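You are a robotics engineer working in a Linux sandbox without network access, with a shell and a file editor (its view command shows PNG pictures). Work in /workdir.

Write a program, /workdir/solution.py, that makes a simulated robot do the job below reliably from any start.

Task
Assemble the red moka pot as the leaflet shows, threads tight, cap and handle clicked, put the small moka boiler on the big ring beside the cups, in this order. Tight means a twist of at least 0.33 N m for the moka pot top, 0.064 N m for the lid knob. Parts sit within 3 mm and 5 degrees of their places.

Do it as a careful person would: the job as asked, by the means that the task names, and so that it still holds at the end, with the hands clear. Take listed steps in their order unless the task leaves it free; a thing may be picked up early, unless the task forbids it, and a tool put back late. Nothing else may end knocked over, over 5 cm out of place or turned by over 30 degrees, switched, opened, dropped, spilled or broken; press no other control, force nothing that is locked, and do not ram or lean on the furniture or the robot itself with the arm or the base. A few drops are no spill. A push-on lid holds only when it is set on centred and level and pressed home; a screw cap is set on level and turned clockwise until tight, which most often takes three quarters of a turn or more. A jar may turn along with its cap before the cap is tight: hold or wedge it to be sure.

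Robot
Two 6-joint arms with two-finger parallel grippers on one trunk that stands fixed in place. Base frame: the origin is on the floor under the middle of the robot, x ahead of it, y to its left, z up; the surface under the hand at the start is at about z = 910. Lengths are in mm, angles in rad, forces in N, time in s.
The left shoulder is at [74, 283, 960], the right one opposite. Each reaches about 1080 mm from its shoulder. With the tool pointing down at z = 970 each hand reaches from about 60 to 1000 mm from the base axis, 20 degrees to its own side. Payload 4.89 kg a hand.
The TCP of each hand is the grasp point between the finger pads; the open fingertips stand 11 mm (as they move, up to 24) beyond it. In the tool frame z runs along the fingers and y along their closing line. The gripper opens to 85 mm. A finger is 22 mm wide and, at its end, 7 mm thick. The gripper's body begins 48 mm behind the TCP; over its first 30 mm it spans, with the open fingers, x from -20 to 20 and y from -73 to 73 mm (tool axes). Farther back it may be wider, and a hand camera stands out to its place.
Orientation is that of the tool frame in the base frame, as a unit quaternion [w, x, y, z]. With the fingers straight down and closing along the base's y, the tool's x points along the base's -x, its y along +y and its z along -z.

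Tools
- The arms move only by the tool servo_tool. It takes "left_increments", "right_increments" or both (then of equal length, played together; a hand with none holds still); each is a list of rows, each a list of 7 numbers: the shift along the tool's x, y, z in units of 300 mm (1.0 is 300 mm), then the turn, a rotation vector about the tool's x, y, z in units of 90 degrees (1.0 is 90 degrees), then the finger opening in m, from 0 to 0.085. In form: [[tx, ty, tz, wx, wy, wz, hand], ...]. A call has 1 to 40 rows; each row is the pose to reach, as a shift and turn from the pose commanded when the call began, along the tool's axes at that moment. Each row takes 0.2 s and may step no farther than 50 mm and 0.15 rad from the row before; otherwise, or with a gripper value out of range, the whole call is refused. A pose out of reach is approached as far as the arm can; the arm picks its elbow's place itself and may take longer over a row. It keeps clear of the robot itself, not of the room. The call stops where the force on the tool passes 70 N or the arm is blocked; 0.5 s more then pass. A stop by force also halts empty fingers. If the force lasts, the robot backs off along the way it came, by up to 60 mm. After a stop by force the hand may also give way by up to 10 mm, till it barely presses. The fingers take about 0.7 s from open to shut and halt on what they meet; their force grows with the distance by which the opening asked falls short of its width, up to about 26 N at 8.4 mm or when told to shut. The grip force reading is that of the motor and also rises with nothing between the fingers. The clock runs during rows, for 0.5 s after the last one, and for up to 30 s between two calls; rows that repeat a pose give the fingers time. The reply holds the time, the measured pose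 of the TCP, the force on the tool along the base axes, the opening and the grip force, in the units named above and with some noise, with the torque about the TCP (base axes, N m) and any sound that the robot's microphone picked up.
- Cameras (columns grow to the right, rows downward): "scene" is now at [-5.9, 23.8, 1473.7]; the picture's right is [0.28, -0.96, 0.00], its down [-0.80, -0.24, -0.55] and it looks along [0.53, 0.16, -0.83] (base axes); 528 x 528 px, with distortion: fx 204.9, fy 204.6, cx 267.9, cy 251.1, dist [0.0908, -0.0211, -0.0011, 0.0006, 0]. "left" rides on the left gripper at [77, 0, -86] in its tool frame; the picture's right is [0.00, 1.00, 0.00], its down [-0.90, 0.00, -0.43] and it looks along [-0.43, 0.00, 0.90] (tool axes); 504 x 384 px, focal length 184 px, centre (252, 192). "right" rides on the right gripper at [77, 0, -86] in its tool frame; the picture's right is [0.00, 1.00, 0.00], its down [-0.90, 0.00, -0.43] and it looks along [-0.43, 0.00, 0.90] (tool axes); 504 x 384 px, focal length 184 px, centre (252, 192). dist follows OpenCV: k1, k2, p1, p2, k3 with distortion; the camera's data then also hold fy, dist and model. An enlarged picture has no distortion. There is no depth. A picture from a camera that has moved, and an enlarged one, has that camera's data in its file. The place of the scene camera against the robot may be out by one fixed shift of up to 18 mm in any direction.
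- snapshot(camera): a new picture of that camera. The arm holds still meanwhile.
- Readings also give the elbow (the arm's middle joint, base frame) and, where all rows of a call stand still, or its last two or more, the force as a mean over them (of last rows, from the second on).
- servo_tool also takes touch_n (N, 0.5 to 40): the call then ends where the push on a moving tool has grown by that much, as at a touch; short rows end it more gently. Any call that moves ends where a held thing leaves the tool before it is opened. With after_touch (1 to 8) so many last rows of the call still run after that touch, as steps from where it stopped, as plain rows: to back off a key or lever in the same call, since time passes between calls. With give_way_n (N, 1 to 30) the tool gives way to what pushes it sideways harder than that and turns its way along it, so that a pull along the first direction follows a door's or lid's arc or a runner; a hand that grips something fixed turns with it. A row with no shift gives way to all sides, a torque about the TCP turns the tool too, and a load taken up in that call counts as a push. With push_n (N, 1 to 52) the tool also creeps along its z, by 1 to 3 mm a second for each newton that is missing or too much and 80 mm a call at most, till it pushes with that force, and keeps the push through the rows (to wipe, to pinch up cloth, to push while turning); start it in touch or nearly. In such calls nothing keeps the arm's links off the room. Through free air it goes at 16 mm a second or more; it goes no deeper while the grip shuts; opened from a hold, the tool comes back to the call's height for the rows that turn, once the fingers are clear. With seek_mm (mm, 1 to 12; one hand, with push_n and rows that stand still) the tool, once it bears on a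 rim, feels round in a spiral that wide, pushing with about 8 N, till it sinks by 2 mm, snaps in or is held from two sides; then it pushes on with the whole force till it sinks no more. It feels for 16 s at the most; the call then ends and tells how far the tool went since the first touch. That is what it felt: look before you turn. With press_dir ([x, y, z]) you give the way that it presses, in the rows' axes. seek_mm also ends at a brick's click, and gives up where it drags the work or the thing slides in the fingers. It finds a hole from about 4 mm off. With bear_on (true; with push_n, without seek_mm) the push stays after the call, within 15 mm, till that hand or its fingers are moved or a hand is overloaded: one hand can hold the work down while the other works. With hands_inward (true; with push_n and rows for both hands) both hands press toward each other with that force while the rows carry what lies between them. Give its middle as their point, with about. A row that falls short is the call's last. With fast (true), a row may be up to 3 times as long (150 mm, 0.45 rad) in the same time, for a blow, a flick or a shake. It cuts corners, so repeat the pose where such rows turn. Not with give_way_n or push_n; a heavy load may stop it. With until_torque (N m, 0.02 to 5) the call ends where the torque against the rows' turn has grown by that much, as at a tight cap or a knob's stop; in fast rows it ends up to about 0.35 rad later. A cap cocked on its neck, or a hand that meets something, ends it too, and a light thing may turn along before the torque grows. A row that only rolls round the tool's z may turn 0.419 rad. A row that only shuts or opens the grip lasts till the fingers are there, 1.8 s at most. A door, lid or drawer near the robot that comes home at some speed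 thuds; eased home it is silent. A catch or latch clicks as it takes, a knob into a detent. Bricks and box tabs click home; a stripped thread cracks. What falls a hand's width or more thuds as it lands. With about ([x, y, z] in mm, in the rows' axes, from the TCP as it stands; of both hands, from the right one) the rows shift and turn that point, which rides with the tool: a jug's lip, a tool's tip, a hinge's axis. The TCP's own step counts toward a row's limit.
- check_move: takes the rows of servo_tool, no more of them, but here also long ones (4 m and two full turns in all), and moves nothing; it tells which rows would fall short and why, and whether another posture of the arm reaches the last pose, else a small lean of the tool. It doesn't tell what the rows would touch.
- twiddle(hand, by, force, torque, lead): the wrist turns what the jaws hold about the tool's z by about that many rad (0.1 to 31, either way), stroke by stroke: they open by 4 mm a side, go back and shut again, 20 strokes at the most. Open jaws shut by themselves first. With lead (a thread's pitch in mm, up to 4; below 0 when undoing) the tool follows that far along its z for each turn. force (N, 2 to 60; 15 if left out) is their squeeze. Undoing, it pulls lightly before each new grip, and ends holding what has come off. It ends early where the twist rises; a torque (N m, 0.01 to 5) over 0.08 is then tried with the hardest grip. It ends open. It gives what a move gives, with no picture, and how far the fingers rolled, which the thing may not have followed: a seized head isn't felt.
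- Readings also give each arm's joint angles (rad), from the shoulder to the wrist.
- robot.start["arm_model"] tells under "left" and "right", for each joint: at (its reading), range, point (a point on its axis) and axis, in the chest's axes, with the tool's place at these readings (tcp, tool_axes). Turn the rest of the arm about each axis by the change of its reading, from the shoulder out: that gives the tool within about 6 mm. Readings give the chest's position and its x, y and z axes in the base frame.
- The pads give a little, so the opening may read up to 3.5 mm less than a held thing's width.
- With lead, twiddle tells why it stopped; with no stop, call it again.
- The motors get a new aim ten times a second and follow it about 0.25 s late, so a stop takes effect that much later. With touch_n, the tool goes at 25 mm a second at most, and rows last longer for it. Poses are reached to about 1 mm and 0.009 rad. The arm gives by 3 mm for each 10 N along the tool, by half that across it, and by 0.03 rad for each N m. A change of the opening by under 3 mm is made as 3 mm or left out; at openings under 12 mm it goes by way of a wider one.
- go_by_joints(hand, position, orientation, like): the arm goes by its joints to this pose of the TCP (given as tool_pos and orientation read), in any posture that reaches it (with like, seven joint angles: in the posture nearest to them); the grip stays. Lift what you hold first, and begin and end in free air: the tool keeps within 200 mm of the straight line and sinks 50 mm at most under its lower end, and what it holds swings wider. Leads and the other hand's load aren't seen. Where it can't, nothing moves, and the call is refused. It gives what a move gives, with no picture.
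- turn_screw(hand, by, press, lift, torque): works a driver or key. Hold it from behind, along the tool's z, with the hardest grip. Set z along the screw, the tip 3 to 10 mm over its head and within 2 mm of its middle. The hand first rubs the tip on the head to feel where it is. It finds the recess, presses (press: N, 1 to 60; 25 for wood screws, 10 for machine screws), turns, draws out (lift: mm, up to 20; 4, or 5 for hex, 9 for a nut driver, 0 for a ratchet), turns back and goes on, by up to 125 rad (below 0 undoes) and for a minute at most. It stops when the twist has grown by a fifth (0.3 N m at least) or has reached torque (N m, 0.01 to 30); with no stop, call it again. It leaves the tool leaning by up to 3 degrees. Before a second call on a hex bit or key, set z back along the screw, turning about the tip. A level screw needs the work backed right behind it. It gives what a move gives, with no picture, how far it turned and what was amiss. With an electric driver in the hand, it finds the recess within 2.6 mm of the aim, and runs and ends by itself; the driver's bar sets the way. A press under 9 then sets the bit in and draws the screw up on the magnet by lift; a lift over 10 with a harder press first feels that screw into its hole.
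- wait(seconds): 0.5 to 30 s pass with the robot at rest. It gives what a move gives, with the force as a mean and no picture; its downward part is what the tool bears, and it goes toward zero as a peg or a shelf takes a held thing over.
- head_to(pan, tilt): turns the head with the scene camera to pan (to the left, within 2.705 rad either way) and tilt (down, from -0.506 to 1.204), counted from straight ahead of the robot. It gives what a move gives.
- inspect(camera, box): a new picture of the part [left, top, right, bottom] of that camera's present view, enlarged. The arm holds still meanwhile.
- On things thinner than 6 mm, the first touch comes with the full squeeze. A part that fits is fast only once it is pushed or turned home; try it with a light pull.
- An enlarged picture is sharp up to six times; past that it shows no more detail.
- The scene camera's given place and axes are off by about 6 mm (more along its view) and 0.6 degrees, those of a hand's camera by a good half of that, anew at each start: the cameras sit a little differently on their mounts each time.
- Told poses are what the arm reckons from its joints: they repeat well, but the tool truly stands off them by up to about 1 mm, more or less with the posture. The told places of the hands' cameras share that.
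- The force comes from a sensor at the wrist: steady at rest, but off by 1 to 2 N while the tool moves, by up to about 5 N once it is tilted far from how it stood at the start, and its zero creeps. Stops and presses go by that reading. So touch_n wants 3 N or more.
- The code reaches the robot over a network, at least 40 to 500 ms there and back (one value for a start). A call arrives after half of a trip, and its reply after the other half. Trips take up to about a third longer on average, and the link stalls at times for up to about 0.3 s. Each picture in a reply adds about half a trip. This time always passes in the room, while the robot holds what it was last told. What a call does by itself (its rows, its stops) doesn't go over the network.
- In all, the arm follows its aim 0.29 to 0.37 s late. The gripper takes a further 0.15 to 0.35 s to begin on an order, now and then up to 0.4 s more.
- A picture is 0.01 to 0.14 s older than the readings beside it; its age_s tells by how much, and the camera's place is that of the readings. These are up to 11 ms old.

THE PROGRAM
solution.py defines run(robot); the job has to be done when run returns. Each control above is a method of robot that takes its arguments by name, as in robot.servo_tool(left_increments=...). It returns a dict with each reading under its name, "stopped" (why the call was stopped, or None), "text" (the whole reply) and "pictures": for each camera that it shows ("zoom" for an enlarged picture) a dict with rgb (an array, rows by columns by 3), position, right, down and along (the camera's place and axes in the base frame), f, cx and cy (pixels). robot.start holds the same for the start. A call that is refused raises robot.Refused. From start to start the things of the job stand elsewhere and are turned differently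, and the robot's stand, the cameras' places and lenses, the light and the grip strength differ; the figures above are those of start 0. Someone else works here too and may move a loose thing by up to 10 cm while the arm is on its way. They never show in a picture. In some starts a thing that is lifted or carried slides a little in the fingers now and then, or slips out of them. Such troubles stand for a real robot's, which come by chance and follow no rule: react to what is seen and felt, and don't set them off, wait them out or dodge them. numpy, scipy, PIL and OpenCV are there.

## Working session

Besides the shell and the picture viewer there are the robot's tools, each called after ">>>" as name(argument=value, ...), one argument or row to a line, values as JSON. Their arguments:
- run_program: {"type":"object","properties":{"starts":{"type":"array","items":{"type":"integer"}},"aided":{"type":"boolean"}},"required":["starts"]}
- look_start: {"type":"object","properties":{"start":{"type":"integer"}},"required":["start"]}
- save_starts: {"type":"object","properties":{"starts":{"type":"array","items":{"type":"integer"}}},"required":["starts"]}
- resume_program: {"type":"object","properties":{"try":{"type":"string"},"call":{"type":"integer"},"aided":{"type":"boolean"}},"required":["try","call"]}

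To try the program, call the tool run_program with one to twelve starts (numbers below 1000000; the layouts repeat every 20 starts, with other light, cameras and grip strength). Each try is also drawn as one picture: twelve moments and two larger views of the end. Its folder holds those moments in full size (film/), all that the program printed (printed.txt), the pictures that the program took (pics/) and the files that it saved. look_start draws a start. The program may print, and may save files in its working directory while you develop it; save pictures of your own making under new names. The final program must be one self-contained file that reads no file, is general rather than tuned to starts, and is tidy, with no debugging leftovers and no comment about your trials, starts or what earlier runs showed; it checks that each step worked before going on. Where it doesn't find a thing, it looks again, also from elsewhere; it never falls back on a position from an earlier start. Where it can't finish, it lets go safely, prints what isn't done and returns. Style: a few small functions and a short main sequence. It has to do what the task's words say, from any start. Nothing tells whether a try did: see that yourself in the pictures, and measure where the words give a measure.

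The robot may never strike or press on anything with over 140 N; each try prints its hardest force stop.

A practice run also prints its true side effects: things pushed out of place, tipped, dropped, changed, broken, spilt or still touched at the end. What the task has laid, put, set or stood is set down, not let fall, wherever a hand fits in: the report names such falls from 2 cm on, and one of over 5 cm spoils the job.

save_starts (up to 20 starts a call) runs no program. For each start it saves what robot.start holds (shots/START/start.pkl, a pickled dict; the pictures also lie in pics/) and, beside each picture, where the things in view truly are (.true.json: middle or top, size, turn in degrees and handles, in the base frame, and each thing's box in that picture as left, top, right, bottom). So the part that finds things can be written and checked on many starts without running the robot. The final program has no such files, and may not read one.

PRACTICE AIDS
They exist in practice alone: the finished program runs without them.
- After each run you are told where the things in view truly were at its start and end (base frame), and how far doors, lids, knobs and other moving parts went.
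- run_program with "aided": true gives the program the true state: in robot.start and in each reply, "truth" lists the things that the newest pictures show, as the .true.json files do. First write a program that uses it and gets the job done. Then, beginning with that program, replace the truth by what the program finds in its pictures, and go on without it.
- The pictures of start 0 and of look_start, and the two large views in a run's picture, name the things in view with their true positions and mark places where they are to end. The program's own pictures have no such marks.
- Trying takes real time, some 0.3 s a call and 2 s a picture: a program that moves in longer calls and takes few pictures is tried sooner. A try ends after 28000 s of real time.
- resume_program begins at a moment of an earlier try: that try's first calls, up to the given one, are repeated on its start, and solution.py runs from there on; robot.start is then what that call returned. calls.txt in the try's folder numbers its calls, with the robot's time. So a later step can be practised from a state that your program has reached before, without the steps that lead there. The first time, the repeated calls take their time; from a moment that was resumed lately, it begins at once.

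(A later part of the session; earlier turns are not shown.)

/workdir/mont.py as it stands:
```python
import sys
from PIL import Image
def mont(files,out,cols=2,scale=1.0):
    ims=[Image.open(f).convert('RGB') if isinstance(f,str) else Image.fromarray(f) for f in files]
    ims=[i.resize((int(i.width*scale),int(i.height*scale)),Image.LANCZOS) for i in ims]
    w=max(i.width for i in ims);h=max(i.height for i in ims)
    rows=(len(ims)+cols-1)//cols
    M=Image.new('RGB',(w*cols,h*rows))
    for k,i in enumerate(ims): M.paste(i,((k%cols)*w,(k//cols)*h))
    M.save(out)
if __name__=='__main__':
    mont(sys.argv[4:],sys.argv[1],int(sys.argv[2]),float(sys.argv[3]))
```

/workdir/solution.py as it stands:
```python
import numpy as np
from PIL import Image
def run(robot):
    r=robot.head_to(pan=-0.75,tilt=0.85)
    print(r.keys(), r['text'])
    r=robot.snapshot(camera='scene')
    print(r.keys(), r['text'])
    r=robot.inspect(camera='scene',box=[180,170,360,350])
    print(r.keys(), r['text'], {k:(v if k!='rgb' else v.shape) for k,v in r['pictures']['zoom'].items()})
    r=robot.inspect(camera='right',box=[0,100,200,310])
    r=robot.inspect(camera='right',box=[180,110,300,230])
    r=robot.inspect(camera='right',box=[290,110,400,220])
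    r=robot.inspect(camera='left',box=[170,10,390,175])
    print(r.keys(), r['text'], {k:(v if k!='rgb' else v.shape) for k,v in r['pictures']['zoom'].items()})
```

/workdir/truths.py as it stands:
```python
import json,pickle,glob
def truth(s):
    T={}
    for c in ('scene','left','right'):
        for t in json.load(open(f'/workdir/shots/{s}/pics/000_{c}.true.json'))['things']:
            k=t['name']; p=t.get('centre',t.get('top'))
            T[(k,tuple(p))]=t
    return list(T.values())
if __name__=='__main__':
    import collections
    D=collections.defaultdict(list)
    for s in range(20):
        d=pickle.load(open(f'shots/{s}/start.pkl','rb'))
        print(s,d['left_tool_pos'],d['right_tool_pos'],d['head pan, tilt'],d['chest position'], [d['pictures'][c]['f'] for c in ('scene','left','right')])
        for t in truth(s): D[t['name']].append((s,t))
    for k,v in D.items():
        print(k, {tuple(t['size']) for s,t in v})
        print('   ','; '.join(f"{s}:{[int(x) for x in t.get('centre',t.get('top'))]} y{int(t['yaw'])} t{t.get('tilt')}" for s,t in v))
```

View /tmp/m.png

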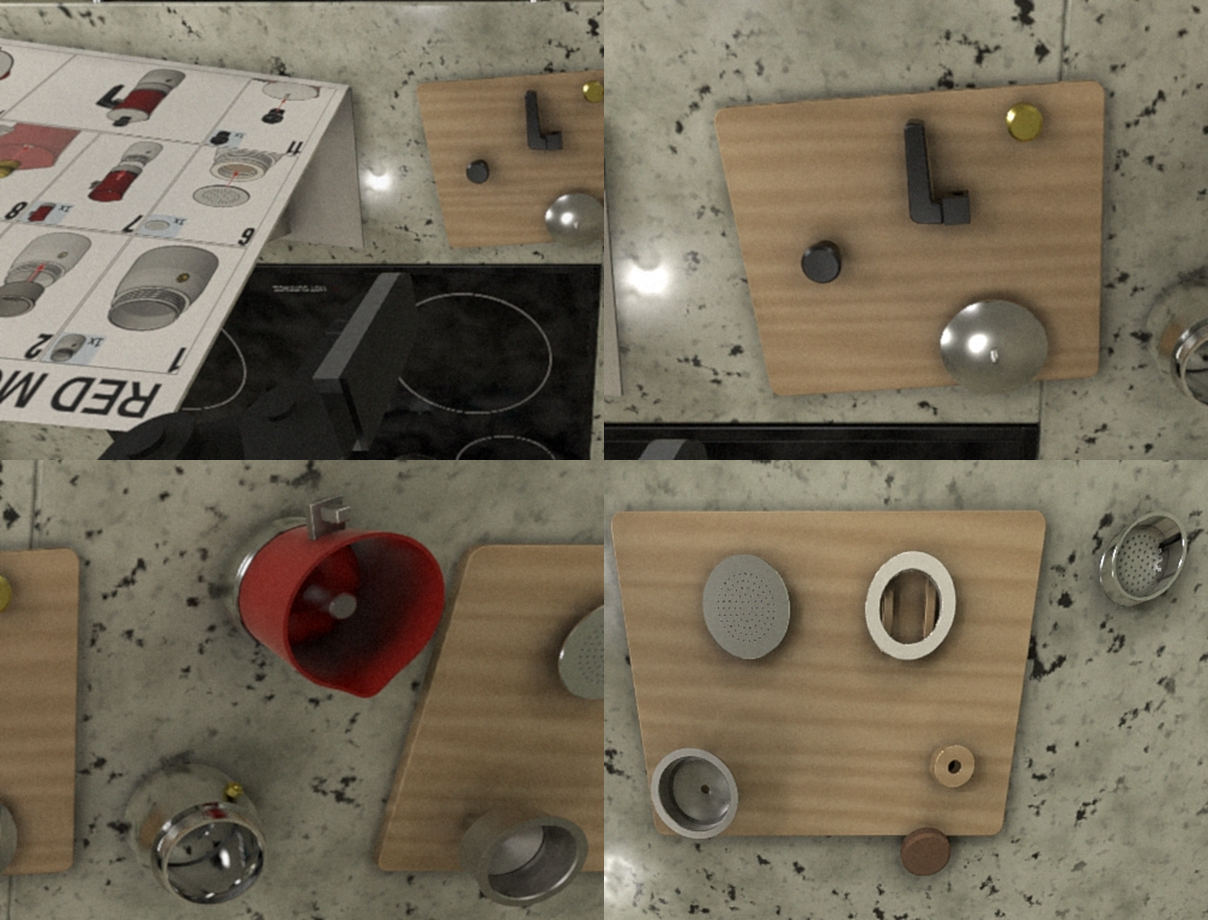

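```bash
cd /workdir; mkdir -p src; cat > src/base.py <<'E'
import numpy as np, cv2, math, os, sys, pickle
from scipy.spatial.transform import Rotation as Rot
from PIL import Image
np.set_printoptions(precision=2, suppress=True, linewidth=200)
def down(yaw=0.0):
    return Rot.from_euler('z',yaw).as_matrix()@np.diag([-1.,1.,-1.])
def unit(v):
    v=np.asarray(v,float); return v/np.linalg.norm(v)
def quat(R):
    x,y,z,w=Rot.from_matrix(R).as_quat(); return [w,x,y,z]
def mat(q):
    return Rot.from_quat([q[1],q[2],q[3],q[0]]).as_matrix()
def look_R(cam_pos,target,up_hint):
    """tool pose that puts the hand camera at cam_pos looking at target; up_hint ~ tool x"""
    a=unit(np.array(target,float)-cam_pos)
    u=unit(np.array(up_hint,float)-a*np.dot(up_hint,a))
    s,c=0.4286,0.9035
    x=c*u-s*a; z=s*u+c*a
    R=np.c_[x,np.cross(z,x),z]
    return np.array(cam_pos,float)-R@np.array([77,0,-86.]),R
class Bot:
    def __init__(s,robot):
        s.r=robot; s.last=robot.start; s.cmd={}; s.open={}
        for h in ('left','right'):
            s.sync(h); s.open[h]=min(85,s.last[h+'_opening'])
    def pose(s,h): return np.array(s.last[h+'_tool_pos'],float),mat(s.last[h+'_orientation'])
    def sync(s,h): s.cmd[h]=s.pose(h)
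    def rows(s,h,poses):
        p0,R0=s.cmd[h]
        return [[*(R0.T@(p-p0)/300),*(Rot.from_matrix(R0.T@R).as_rotvec()/(np.pi/2)),g/1000] for p,R,g in poses]
    def move(s,h,p=None,R=None,g=None,step=45,astep=0.14,hold=0,**kw):
        p0,R0=s.cmd[h]
        p=p0 if p is None else np.array(p,float); R=R0 if R is None else R
        g=s.open[h] if g is None else g
        rv=Rot.from_matrix(R0.T@R).as_rotvec()
        n=max(1,math.ceil(np.linalg.norm(p-p0)/step),math.ceil(np.linalg.norm(rv)/astep))
        poses=[(p0+(p-p0)*k/n,R0@Rot.from_rotvec(rv*k/n).as_matrix(),g) for k in range(1,n+1)]+[(p,R,g)]*hold
        s.open[h]=g
        while poses:
            part,poses=poses[:40],poses[40:]
            s.last=s.r.servo_tool(**{h+'_increments':s.rows(h,part)},**kw)
            if s.last['stopped'] or kw:
                s.sync(h); 
                if s.last['stopped']: break
            else: s.cmd[h]=part[-1][:2]
        return s.last
    def joints(s,h,p,R,**kw):
        s.last=s.r.go_by_joints(hand=h,position=[float(x) for x in p],orientation=quat(R),**kw); s.sync(h); return s.last
    def brief(s,h,tag=''):
        l=s.last; p,R=s.pose(h)
        print(tag,'t',l['clock'],h,p,'z',R[:,2].round(3),'F',l[h+'_ft_force'],'T',l[h+'_ft_torque'],'open',l[h+'_opening'],l[h+'_grasp_force'],'J',l[h+'_joint angles'],'stop',l['stopped'],extra(l))
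KNOWN=('clock','left_','right_','chest','head pan')
def extra(l): return ' | '.join(x for x in l['text'].split('\n') if not x.startswith(KNOWN))
def project(pic,P):
    d=np.asarray(P,float)-pic['position']
    z=d@pic['along']; x=d@pic['right']/z; y=d@pic['down']/z
    if 'dist' in pic:
        k1,k2,p1,p2,k3=pic['dist']; r2=x*x+y*y; k=1+k1*r2+k2*r2*r2+k3*r2**3
        x,y=x*k+2*p1*x*y+p2*(r2+2*x*x),y*k+p1*(r2+2*y*y)+2*p2*x*y
    return np.stack([pic['cx']+pic['f']*x,pic['cy']+pic.get('fy',pic['f'])*y],-1)
def things(r):
    t=r.get('truth'); 
    if isinstance(t,dict): t=t['things']
    return {x['name']:x for x in t}
E
cat > mk.sh <<'E'
#!/bin/bash
cat src/base.py "$@" > solution.py
E
chmod +x mk.sh
cat > src/t1.py <<'E'
def run(robot):
    b=Bot(robot)
    print(robot.start['truth'] if 0 else type(robot.start['truth']))
    r=robot.head_to(pan=-0.8,tilt=0.6)
    r=robot.snapshot(camera='scene')
    T=things(r); print(T.keys())
    L=T.get('moka pot leaflet'); print(L)
    pic=r['pictures']['scene']
    l,t,rr,bb=L['box']
    w=(rr-l)/2+6;h=(bb-t)/2+6
    for i in range(2):
        for j in range(2):
            x=l-3+i*(w-6);y=t-3+j*(h-6)
            robot.inspect(camera='scene',box=[x,y,x+w,y+h])
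    c=np.array(L['centre']);a=np.radians(L['yaw'])
    u=np.array([np.cos(a),np.sin(a),0]); n=np.array([u[1],-u[0],0])
    print(u,n)
    nn=unit(n*0.9+np.array([0,0,0.55]))
    p,R=look_R(c+nn*290,c,[0,0,1])
    print(p,R)
    try:
        b.joints('right',p,R)
    except robot.Refused as e: print(e); return
    b.brief('right')
    r=robot.snapshot(camera='right')
    pic=r['pictures']['right']
    up=np.cross(nn,u); up*=np.sign(up[2])
    for v in (60,-20,-105):
        for x in (-135,0,135):
            q=project(pic,c+u*x+up*v)
            robot.inspect(camera='right',box=[q[0]-50,q[1]-38,q[0]+50,q[1]+38])
E
./mk.sh src/t1.py
```

```text
(no output)
```

>>> run_program(
  starts=[13],
  aided=true,
)

```text
start 13: the program crashed; ended at 2 s after 2 calls; force stops 0; side effects: none; picture: runs/004_start13/film.png
truly, at the start (base frame, mm): small moka boiler middle [614.0, 118.0, 939.0], turned -31.0 degrees; moka pot funnel middle [693.0, 559.0, 936.0], turned 6.0 degrees; sieve insert middle [551.0, 249.0, 924.0], turned 154.0 degrees; coffee pad middle [633.0, 212.0, 916.0], turned -62.0 degrees; rubber gasket middle [543.0, 439.0, 929.0], turned -90.0 degrees; filter disc middle [542.0, 339.0, 928.0], turned -90.0 degrees; moka pot lid middle [488.0, -139.0, 928.0], turned 107.0 degrees; moka pot top middle [698.0, 5.0, 957.0], turned 80.0 degrees; splash cap middle [525.0, 112.0, 918.0], turned -109.0 degrees; moka pot handle middle [540.0, -62.0, 926.0], turned -88.0 degrees; lid knob middle [529.0, 155.0, 920.0], turned 87.0 degrees; big ring beside the cups top [895.0, -145.0, 912.0], turned -90.0 degrees; short beech board middle [593.0, -74.0, 914.0], turned -88.0 degrees; long beech board middle [587.0, 389.0, 924.0], turned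 -90.0 degrees; oven mode dial middle [475.0, -180.0, 802.0], turned to 0.0 degrees (shut 0.0, open 270.0); moka pot leaflet middle [598.0, -461.0, 1043.0], turned -98.0 degrees
truly, at the end (base frame, mm): small moka boiler middle [614.0, 118.0, 939.0], turned -31.0 degrees; moka pot funnel middle [693.0, 559.0, 936.0], turned 6.0 degrees; sieve insert middle [551.0, 249.0, 924.0], turned 154.0 degrees; coffee pad middle [633.0, 212.0, 916.0], turned -62.0 degrees; rubber gasket middle [543.0, 439.0, 929.0], turned -90.0 degrees; filter disc middle [542.0, 339.0, 928.0], turned -90.0 degrees; moka pot lid middle [488.0, -139.0, 928.0], turned 107.0 degrees; moka pot top middle [698.0, 5.0, 957.0], turned 80.0 degrees; splash cap middle [525.0, 112.0, 918.0], turned -109.0 degrees; moka pot handle middle [540.0, -62.0, 926.0], turned -88.0 degrees; lid knob middle [529.0, 155.0, 920.0], turned 87.0 degrees; big ring beside the cups top [895.0, -145.0, 912.0], turned -90.0 degrees; short beech board middle [593.0, -74.0, 914.0], turned -88.0 degrees; long beech board middle [587.0, 389.0, 924.0], turned -90.0 degrees; oven mode dial middle [475.0, -180.0, 802.0], turned to 0.0 degrees (shut 0.0, open 270.0); moka pot leaflet middle [598.0, -461.0, 1043.0], turned -98.0 degrees
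truly, parts that move: oven mode dial turns from 0 (shut) to 270 (open) degrees: 0 at the start, 0 to 0 on the way, 0 at the end
<class 'list'>
dict_keys(['small moka boiler', 'moka pot funnel', 'sieve insert', 'coffee pad', 'rubber gasket', 'filter disc', 'moka pot lid', 'moka pot top', 'splash cap', 'moka pot handle', 'lid knob', 'big ring beside the cups', 'short beech board', 'long beech board', 'oven mode dial', 'moka pot leaflet'])
{'name': 'moka pot leaflet', 'centre': [598.0, -461.0, 1043.0], 'size': [420.0, 193.0, 265.0], 'yaw': -98.0, 'tilt': 0, 'foot_top_z': [910.0, 1175.0]}
Traceback (most recent call last):
  File "solution.py", line 73, in run
    l,t,rr,bb=L['box']
              ~^^^^^^^
KeyError: 'box'
```

```bash
cd /workdir; python3 - <<'E'
s=open('src/t1.py').read()
s=s.replace("    l,t,rr,bb=L['box']\n","    q=project(pic,L['centre']); l,t,rr,bb=q[0]-75,q[1]-65,q[0]+75,q[1]+65\n")
s=s.replace("; print(T.keys())","").replace("; print(L)","")
open('src/t1.py','w').write(s)
E
./mk.sh src/t1.py
```

```text
(no output)
```

>>> run_program(
  starts=[13],
  aided=true,
)

```text
start 13: the program ran to its end; ended at 2 s after 7 calls; force stops 0; side effects: none; picture: runs/005_start13/film.png
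truly, at the start (base frame, mm): small moka boiler middle [614.0, 118.0, 939.0], turned -31.0 degrees; moka pot funnel middle [693.0, 559.0, 936.0], turned 6.0 degrees; sieve insert middle [551.0, 249.0, 924.0], turned 154.0 degrees; coffee pad middle [633.0, 212.0, 916.0], turned -62.0 degrees; rubber gasket middle [543.0, 439.0, 929.0], turned -90.0 degrees; filter disc middle [542.0, 339.0, 928.0], turned -90.0 degrees; moka pot lid middle [488.0, -139.0, 928.0], turned 107.0 degrees; moka pot top middle [698.0, 5.0, 957.0], turned 80.0 degrees; splash cap middle [525.0, 112.0, 918.0], turned -109.0 degrees; moka pot handle middle [540.0, -62.0, 926.0], turned -88.0 degrees; lid knob middle [529.0, 155.0, 920.0], turned 87.0 degrees; big ring beside the cups top [895.0, -145.0, 912.0], turned -90.0 degrees; short beech board middle [593.0, -74.0, 914.0], turned -88.0 degrees; long beech board middle [587.0, 389.0, 924.0], turned -90.0 degrees; oven mode dial middle [475.0, -180.0, 802.0], turned to 0.0 degrees (shut 0.0, open 270.0); moka pot leaflet middle [598.0, -461.0, 1043.0], turned -98.0 degrees
truly, at the end (base frame, mm): small moka boiler middle [614.0, 118.0, 939.0], turned -31.0 degrees; moka pot funnel middle [693.0, 559.0, 936.0], turned 6.0 degrees; sieve insert middle [551.0, 249.0, 924.0], turned 154.0 degrees; coffee pad middle [633.0, 212.0, 916.0], turned -62.0 degrees; rubber gasket middle [543.0, 439.0, 929.0], turned -90.0 degrees; filter disc middle [542.0, 339.0, 928.0], turned -90.0 degrees; moka pot lid middle [488.0, -139.0, 928.0], turned 107.0 degrees; moka pot top middle [698.0, 5.0, 957.0], turned 80.0 degrees; splash cap middle [525.0, 112.0, 918.0], turned -109.0 degrees; moka pot handle middle [540.0, -62.0, 926.0], turned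 -88.0 degrees; lid knob middle [529.0, 155.0, 920.0], turned 87.0 degrees; big ring beside the cups top [895.0, -145.0, 912.0], turned -90.0 degrees; short beech board middle [593.0, -74.0, 914.0], turned -88.0 degrees; long beech board middle [587.0, 389.0, 924.0], turned -90.0 degrees; oven mode dial middle [475.0, -180.0, 802.0], turned to 0.0 degrees (shut 0.0, open 270.0); moka pot leaflet middle [598.0, -461.0, 1043.0], turned -98.0 degrees
truly, parts that move: oven mode dial turns from 0 (shut) to 270 (open) degrees: 0 at the start, 0 to 0 on the way, 0 at the end
<class 'list'>
[-0.14 -0.99  0.  ] [-0.99  0.14  0.  ]
[ 429.61 -437.33 1108.58] [[ 0.1  -0.14  0.98]
 [-0.01 -0.99 -0.14]
 [ 0.99 -0.   -0.11]]
it found no way there; nothing moved
```

```bash
cd /workdir; python3 mont.py /tmp/m.png 2 1.3 runs/005_start13/pics/00{3,5,4,6}_zoom.png
```

```text
(no output)
```

View /tmp/m.png

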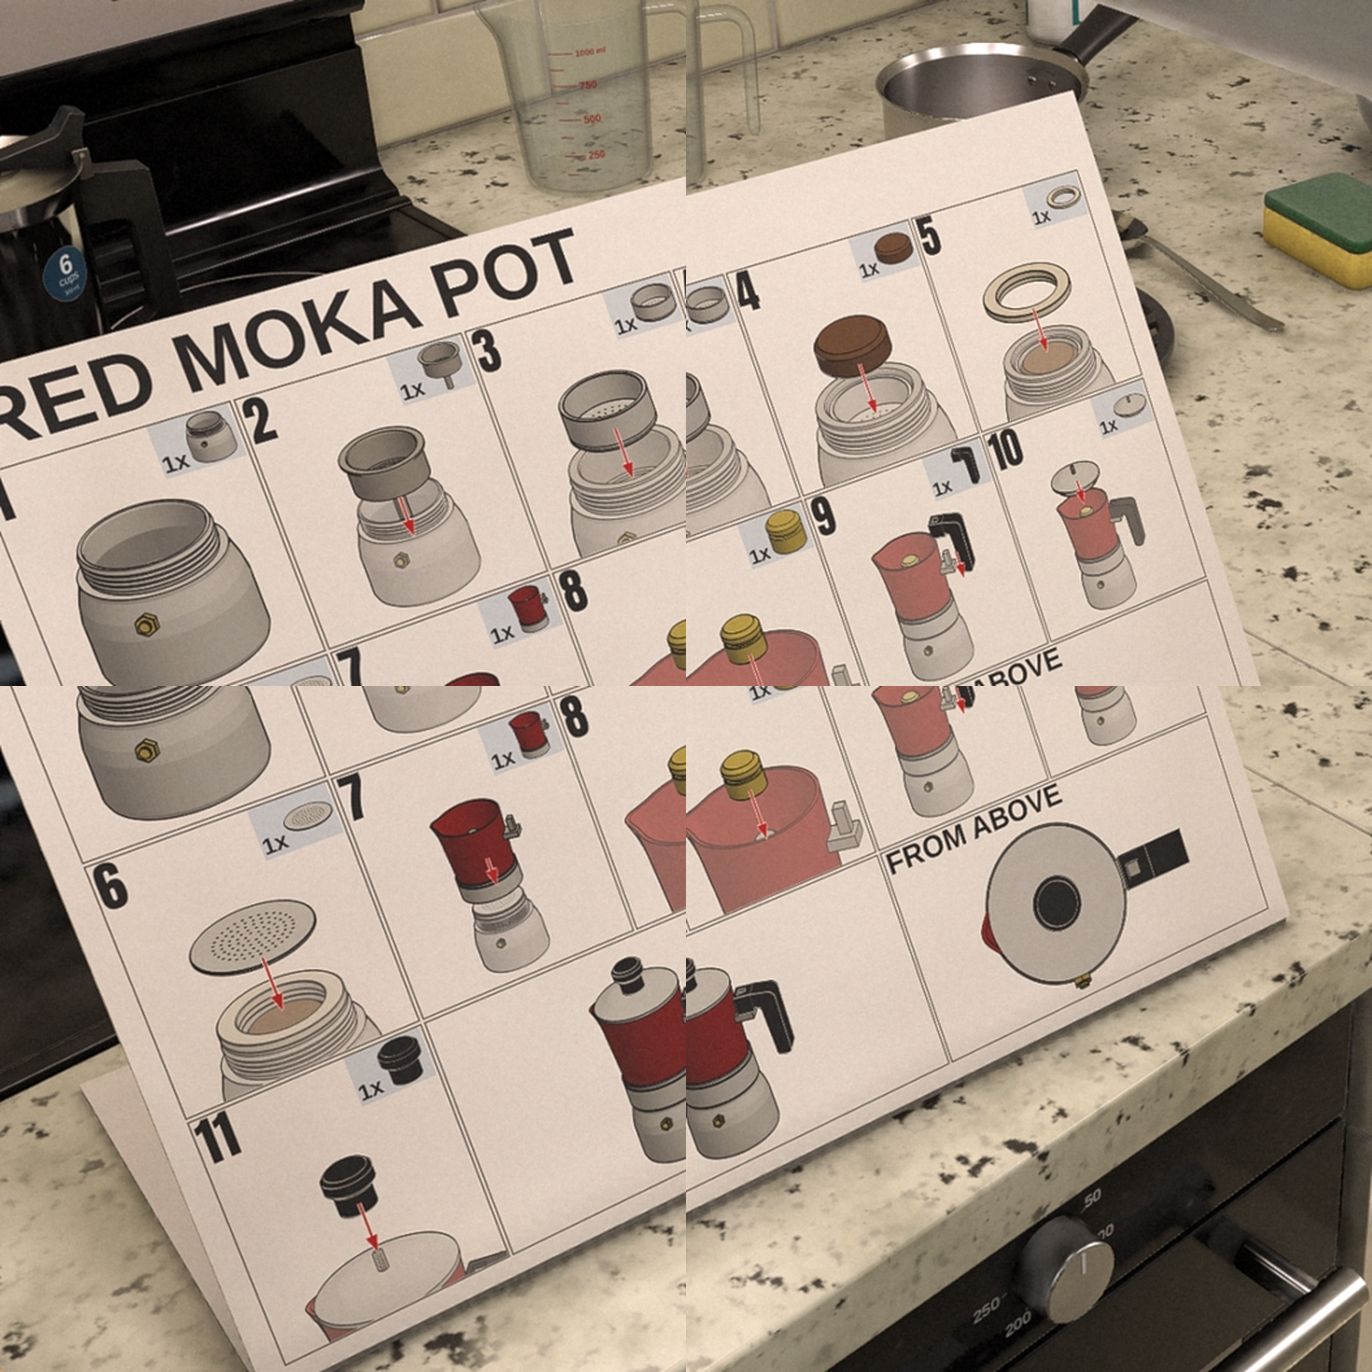

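```bash
cd /workdir; cat > ortho.py <<'E'
import sys,pickle; sys.path.insert(0,'src')
from base import *
from truths import truth
from mont import mont
ims=[]
for s in range(20):
    d=pickle.load(open(f'shots/{s}/start.pkl','rb'))
    T={t['name']:t for t in truth(s)}
    ring=np.array(T['big ring beside the cups']['top'])
    xs=ring[0]+150-np.arange(0,620,2.); ys=ring[1]+850-np.arange(0,1100,2.)
    P=np.stack(np.broadcast_arrays(xs[:,None],ys[None,:],925.),-1)
    pic=d['pictures']['scene']; q=project(pic,P).astype(np.float32)
    im=cv2.remap(pic['rgb'],q[...,0],q[...,1],cv2.INTER_CUBIC)
    cv2.putText(im,str(s),(5,20),0,0.7,(255,255,0),2)
    ims.append(im)
mont(ims[:10],'/tmp/m.png',3,0.85); mont(ims[10:],'/tmp/m2.png',3,0.85)
for s in range(20):
    print(s,[ (t['name'],t.get('centre')) for t in truth(s) if t['name'] not in ('small moka boiler', 'moka pot funnel', 'sieve insert', 'coffee pad', 'rubber gasket', 'filter disc', 'moka pot lid', 'moka pot top', 'splash cap', 'moka pot handle', 'lid knob', 'big ring beside the cups', 'short beech board', 'long beech board','saucer','espresso cup','moka pot leaflet','oven mode dial')],end=' ')
E
python3 ortho.py; which gcc g++ cc; python3 -c "import sklearn" ; python3 -c "import torch"; python3 -c "import numba"; python3 -c "import matplotlib"
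```

```text
0 [] 1 [] 2 [] 3 [] 4 [] 5 [] 6 [] 7 [] 8 [] 9 [] 10 [] 11 [] 12 [] 13 [] 14 [] 15 [] 16 [] 17 [] 18 [] 19 [] which: no gcc in (/usr/local/sbin:/usr/local/bin:/usr/sbin:/usr/bin:/sbin:/bin)
which: no g++ in (/usr/local/sbin:/usr/local/bin:/usr/sbin:/usr/bin:/sbin:/bin)
which: no cc in (/usr/local/sbin:/usr/local/bin:/usr/sbin:/usr/bin:/sbin:/bin)
Traceback (most recent call last):
  File "<string>", line 1, in <module>
    import sklearn
ModuleNotFoundError: No module named 'sklearn'
Traceback (most recent call last):
  File "<string>", line 1, in <module>
    import torch
ModuleNotFoundError: No module named 'torch'
Traceback (most recent call last):
  File "<string>", line 1, in <module>
    import numba
ModuleNotFoundError: No module named 'numba'
Traceback (most recent call last):
  File "<string>", line 1, in <module>
    import matplotlib
ModuleNotFoundError: No module named 'matplotlib'
```

View /tmp/m.png

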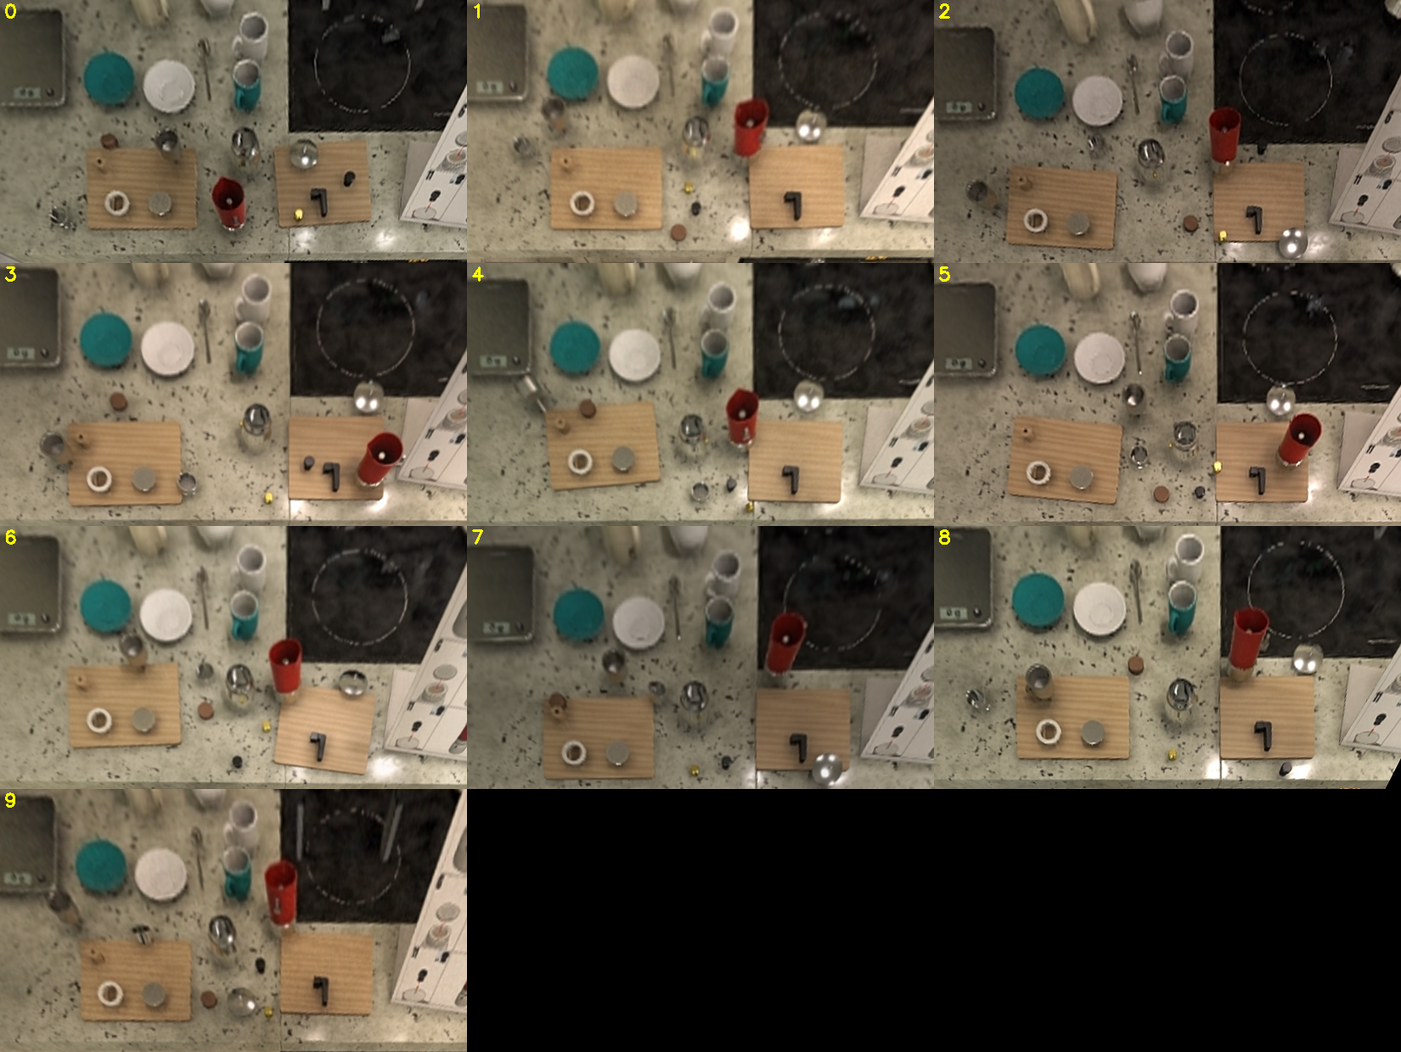

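View /tmp/m2.png

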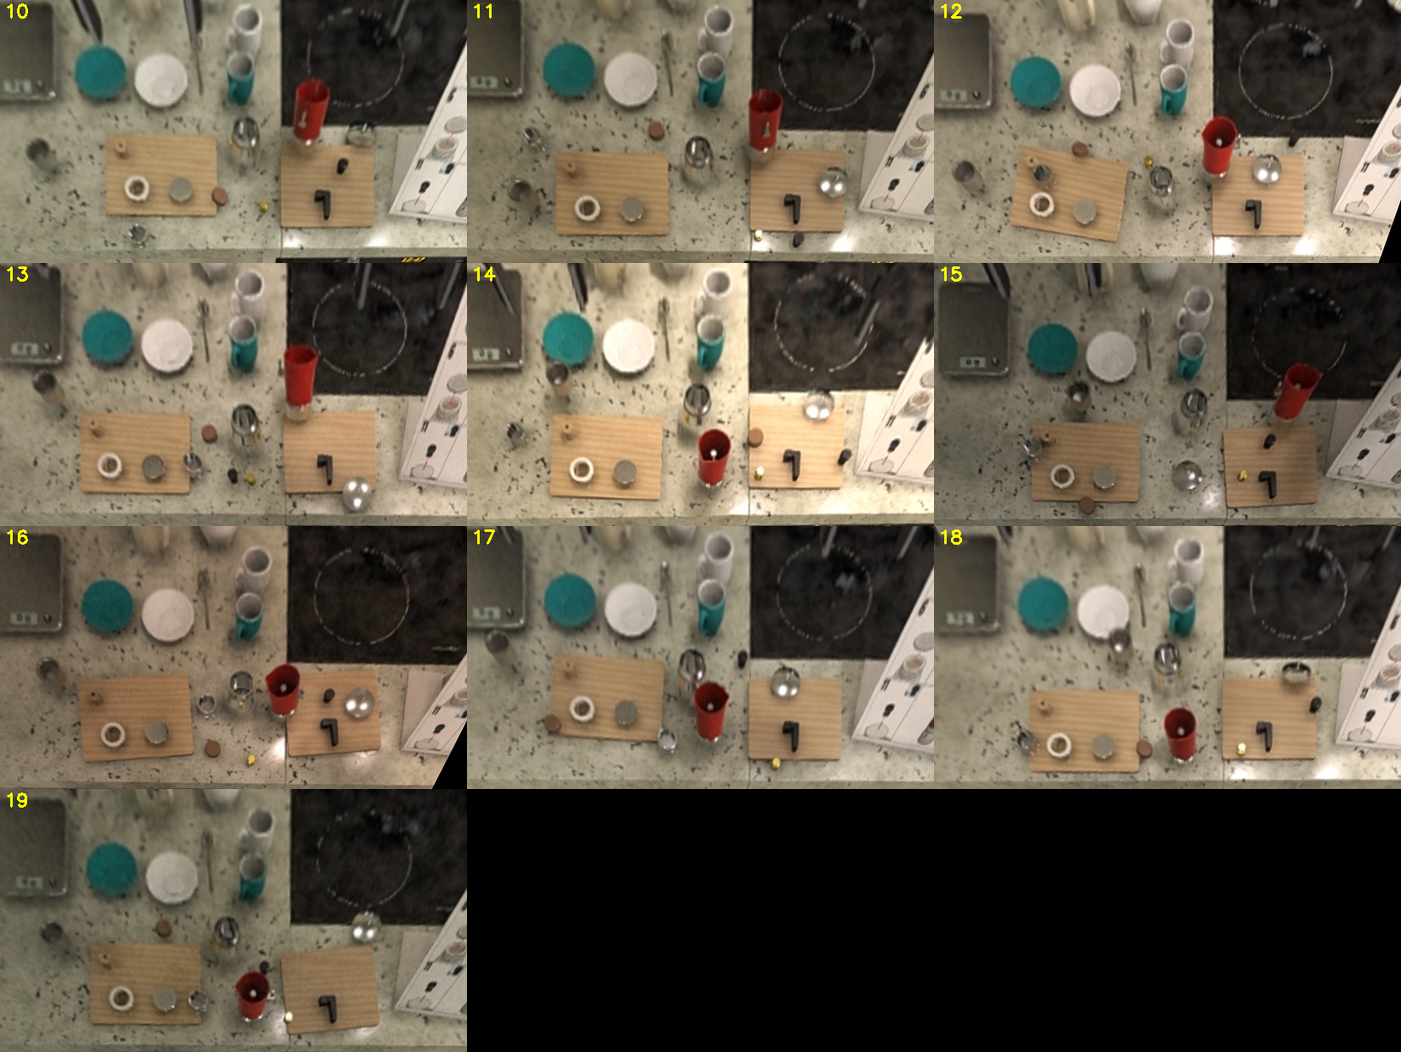

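```bash
cd /workdir; cat >> src/base.py <<'E'
def zoom_at(robot,cam,pic,P,size):
    """enlarged picture of a ball of that size round P"""
    q=project(pic,P); d=(np.asarray(P)-pic['position'])@pic['along']
    H,W=pic['rgb'].shape[:2]
    h=max(size*pic['f']/d,H/6)/2; w=h*W/H
    x=np.clip(q[0],w,W-w); y=np.clip(q[1],h,H-h)
    return robot.inspect(camera=cam,box=[float(x-w),float(y-h),float(x+w),float(y+h)])['pictures']['zoom']
def cam_model(p,R):
    return dict(position=p+R@[77,0,-86.],right=R[:,1],down=R@[-0.9035,0,-0.4286],along=R@[-0.4286,0,0.9035],f=184.4,cx=252.,cy=192.,rgb=np.zeros((384,504,3),np.uint8))
E
cat > src/t2.py <<'E'
def run(robot):
    b=Bot(robot); T=things(robot.start)
    b.move('right',[450,-250,1250])
    print(b.last['text'],b.last['pictures'].keys())
    for h,names in (('left',['small moka boiler','moka pot top','moka pot funnel','sieve insert','coffee pad','rubber gasket','filter disc']),('right',['moka pot lid','splash cap','moka pot handle','lid knob'])):
        for n in names:
            c=np.array(T[n]['centre']); sz=max(T[n]['size'])*1.35
            for el,az,dist in ((88,0,230),(40,0,230)):
                e=np.radians(el); d=np.array([-np.cos(e),0,np.sin(e)])
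                # look with the upper half of the picture
                cam=c+d*dist
                e2=e-np.radians(22 if el>60 else -15)
                p,R=look_R(cam,cam+np.array([np.cos(e2),0,-np.sin(e2)])*100,[-1,0,-0.2])
                b.move(h,p,R)
                if b.last['stopped']: b.brief(h,n)
                zoom_at(robot,h,cam_model(*b.pose(h)),c,sz)
        b.move(h,[450,400 if h=='left' else -250,1250],down())
E
./mk.sh src/t2.py; python3 - <<'E'
import sys; sys.path.insert(0,'src')
from base import *
c=np.array([500,0,930.])
for el,az,dist in ((88,0,230),(40,0,230)):
    e=np.radians(el); d=np.array([-np.cos(e),0,np.sin(e)])
    cam=c+d*dist
    e2=e-np.radians(22 if el>60 else -15)
    p,R=look_R(cam,cam+np.array([np.cos(e2),0,-np.sin(e2)])*100,[-1,0,-0.2])
    print(p,R,project(cam_model(p,R),c))
E
```

```text
[ 566.88    0.   1072.03] [[-1.    0.   -0.02]
 [ 0.    1.    0.  ]
 [ 0.02  0.   -1.  ]] [252.  117.5]
[ 414.1     0.   1005.92] [[-0.99  0.    0.17]
 [ 0.    1.    0.  ]
 [-0.17  0.   -0.99]] [252.   241.41]
```

```bash
cd /workdir; sed -i 's/22 if el>60 else -15/22 if el>60 else 8/; s/(40,0,230)/(35,0,230)/' src/t2.py; ./mk.sh src/t2.py
```

```text
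(no output)
```

>>> run_program(
  starts=[0],
  aided=true,
)

```text
start 0: the program ran to its end; ended at 50 s after 47 calls; force stops 0; side effects: none; picture: runs/006_start0/film.png
truly, at the start (base frame, mm): small moka boiler middle [510.0, 81.0, 939.0], turned -110.0 degrees; moka pot funnel middle [510.0, 247.0, 944.0], turned -165.0 degrees; sieve insert middle [381.0, 521.0, 918.0], turned 60.0 degrees; coffee pad middle [558.0, 404.0, 921.0], turned -91.0 degrees; rubber gasket middle [406.0, 381.0, 929.0], turned -90.0 degrees; filter disc middle [406.0, 281.0, 928.0], turned -90.0 degrees; moka pot lid middle [520.0, -54.0, 930.0], turned -67.0 degrees; moka pot top middle [371.0, 111.0, 950.0], turned -161.0 degrees; splash cap middle [378.0, -41.0, 926.0], turned 20.0 degrees; moka pot handle middle [406.0, -89.0, 926.0], turned -86.0 degrees; lid knob middle [458.0, -157.0, 928.0], turned -13.0 degrees; big ring beside the cups top [745.0, -195.0, 912.0], turned -90.0 degrees; long beech board middle [451.0, 331.0, 924.0], turned -90.0 degrees; saucer middle [680.0, 260.0, 918.0], turned -90.0 degrees; short beech board middle [459.0, -99.0, 914.0], turned -86.0 degrees; saucer middle [700.0, 400.0, 918.0], turned -90.0 degrees
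truly, at the end (base frame, mm): small moka boiler middle [510.0, 81.0, 939.0], turned -110.0 degrees; moka pot funnel middle [510.0, 247.0, 944.0], turned -165.0 degrees; sieve insert middle [381.0, 521.0, 918.0], turned 60.0 degrees; coffee pad middle [558.0, 404.0, 921.0], turned -91.0 degrees; rubber gasket middle [406.0, 381.0, 929.0], turned -90.0 degrees; filter disc middle [406.0, 281.0, 928.0], turned -90.0 degrees; moka pot lid middle [520.0, -54.0, 930.0], turned -67.0 degrees; moka pot top middle [377.0, 112.0, 950.0], turned -160.0 degrees; splash cap middle [378.0, -41.0, 926.0], turned 20.0 degrees; moka pot handle middle [406.0, -89.0, 926.0], turned -86.0 degrees; lid knob middle [458.0, -157.0, 928.0], turned -13.0 degrees; big ring beside the cups top [745.0, -195.0, 912.0], turned -90.0 degrees; long beech board middle [451.0, 331.0, 924.0], turned -90.0 degrees; kitchen scale tare button middle [664.0, 535.0, 929.0], slid to -0.0 (shut 0.0, open 2.0); pantry cupboard drawer middle [540.0, 635.0, 781.0], slid to 0.0 (shut 0.0, open 475.0); moka pot leaflet middle [441.0, -502.0, 1043.0], turned -98.0 degrees
truly, parts that move: top cutlery unit drawer slides from 0 (shut) to 475 (open) mm: 0 at the start, 0 to 0 on the way, 0 at the end; kitchen scale tare button slides from 0 (shut) to 2 (open) mm: -0 at the start, -0 to -0 on the way, -0 at the end; pantry cupboard drawer slides from 0 (shut) to 475 (open) mm: 0 at the start, 0 to 0 on the way, 0 at the end; oven mode dial turns from 0 (shut) to 270 (open) degrees: 0 at the start, 0 to 0 on the way, 0 at the end
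clock: 1.8
left_tool_pos: [546.1, 333.9, 1213.3]
left_orientation: [-0.001, -0.001, 1.0, 0.0]
left_ft_force: [-0.3, -0.2, 0.4]
left_ft_torque: [0.02, -0.03, 0.0]
left_opening: 85.0
left_grasp_force: 0.0
left_joint angles: [-0.099, -0.024, 0.0, 1.414, 1.388, 1.571, -0.098]
left_elbow: [51.0, 412.0, 1385.1]
right_tool_pos: [450.0, -250.7, 1250.5]
right_orientation: [0.0, 0.0, 1.0, 0.002]
right_ft_force: [-0.2, 0.6, 0.1]
right_ft_torque: [-0.11, -0.06, -0.02]
right_opening: 85.0
right_grasp_force: 0.1
right_joint angles: [0.087, -0.171, 0.0, 1.447, 1.276, 1.567, 0.087]
right_elbow: [-12.0, -418.9, 1379.0]
right joints allow a turn about the tool's z of: [2.967, -3.142]
chest position: [-0.1, 0.2, 960.1]
chest axes: [[1.0, 0.0, 0.0], [0.0, 1.0, 0.0], [0.0, 0.0, 1.0]]
head pan, tilt: [0.29, 0.988] dict_keys([])
sieve insert t 19.8 left [ 307.5  523.1 1027.3] z [ 0.6   0.03 -0.8 ] F [-4.9, -2.5, -0.7] T [0.28, -0.71, 0.15] open 85.0 0.2 J [-1.991, -1.274, 0.0, 2.416, 0.876, 0.981, -2.059] stop stopped in row 5 (left hand): the arm was blocked (upper arm on something outside); the commanded pose is now the measured one left joints allow a turn about the tool's z of: [0.175, -1.222] | the left upper arm leant on something, up to 22 N | stops so far: 1 | stopped in row 5 (left hand): the arm was blocked (upper arm on something outside); the commanded pose is now the measured one
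```

```bash
cd /workdir; ls runs/006_start0/pics | grep png | tr '\n' ' '
```

```text
000_left.png 000_right.png 000_scene.png 003_zoom.png 006_zoom.png 008_zoom.png 010_zoom.png 013_zoom.png 015_zoom.png 017_zoom.png 020_zoom.png 022_zoom.png 024_zoom.png 026_zoom.png 029_zoom.png 031_zoom.png 033_zoom.png 037_zoom.png 039_zoom.png 042_zoom.png 044_zoom.png 046_zoom.png 049_zoom.png 051_zoom.png 053_zoom.png 
```

```bash
cd /workdir; F=($(ls runs/006_start0/pics/*_zoom.png)); python3 mont.py /tmp/m.png 3 1 ${F[@]:0:12}; python3 mont.py /tmp/m2.png 3 1 ${F[@]:12:10}
```

```text
(no output)
```

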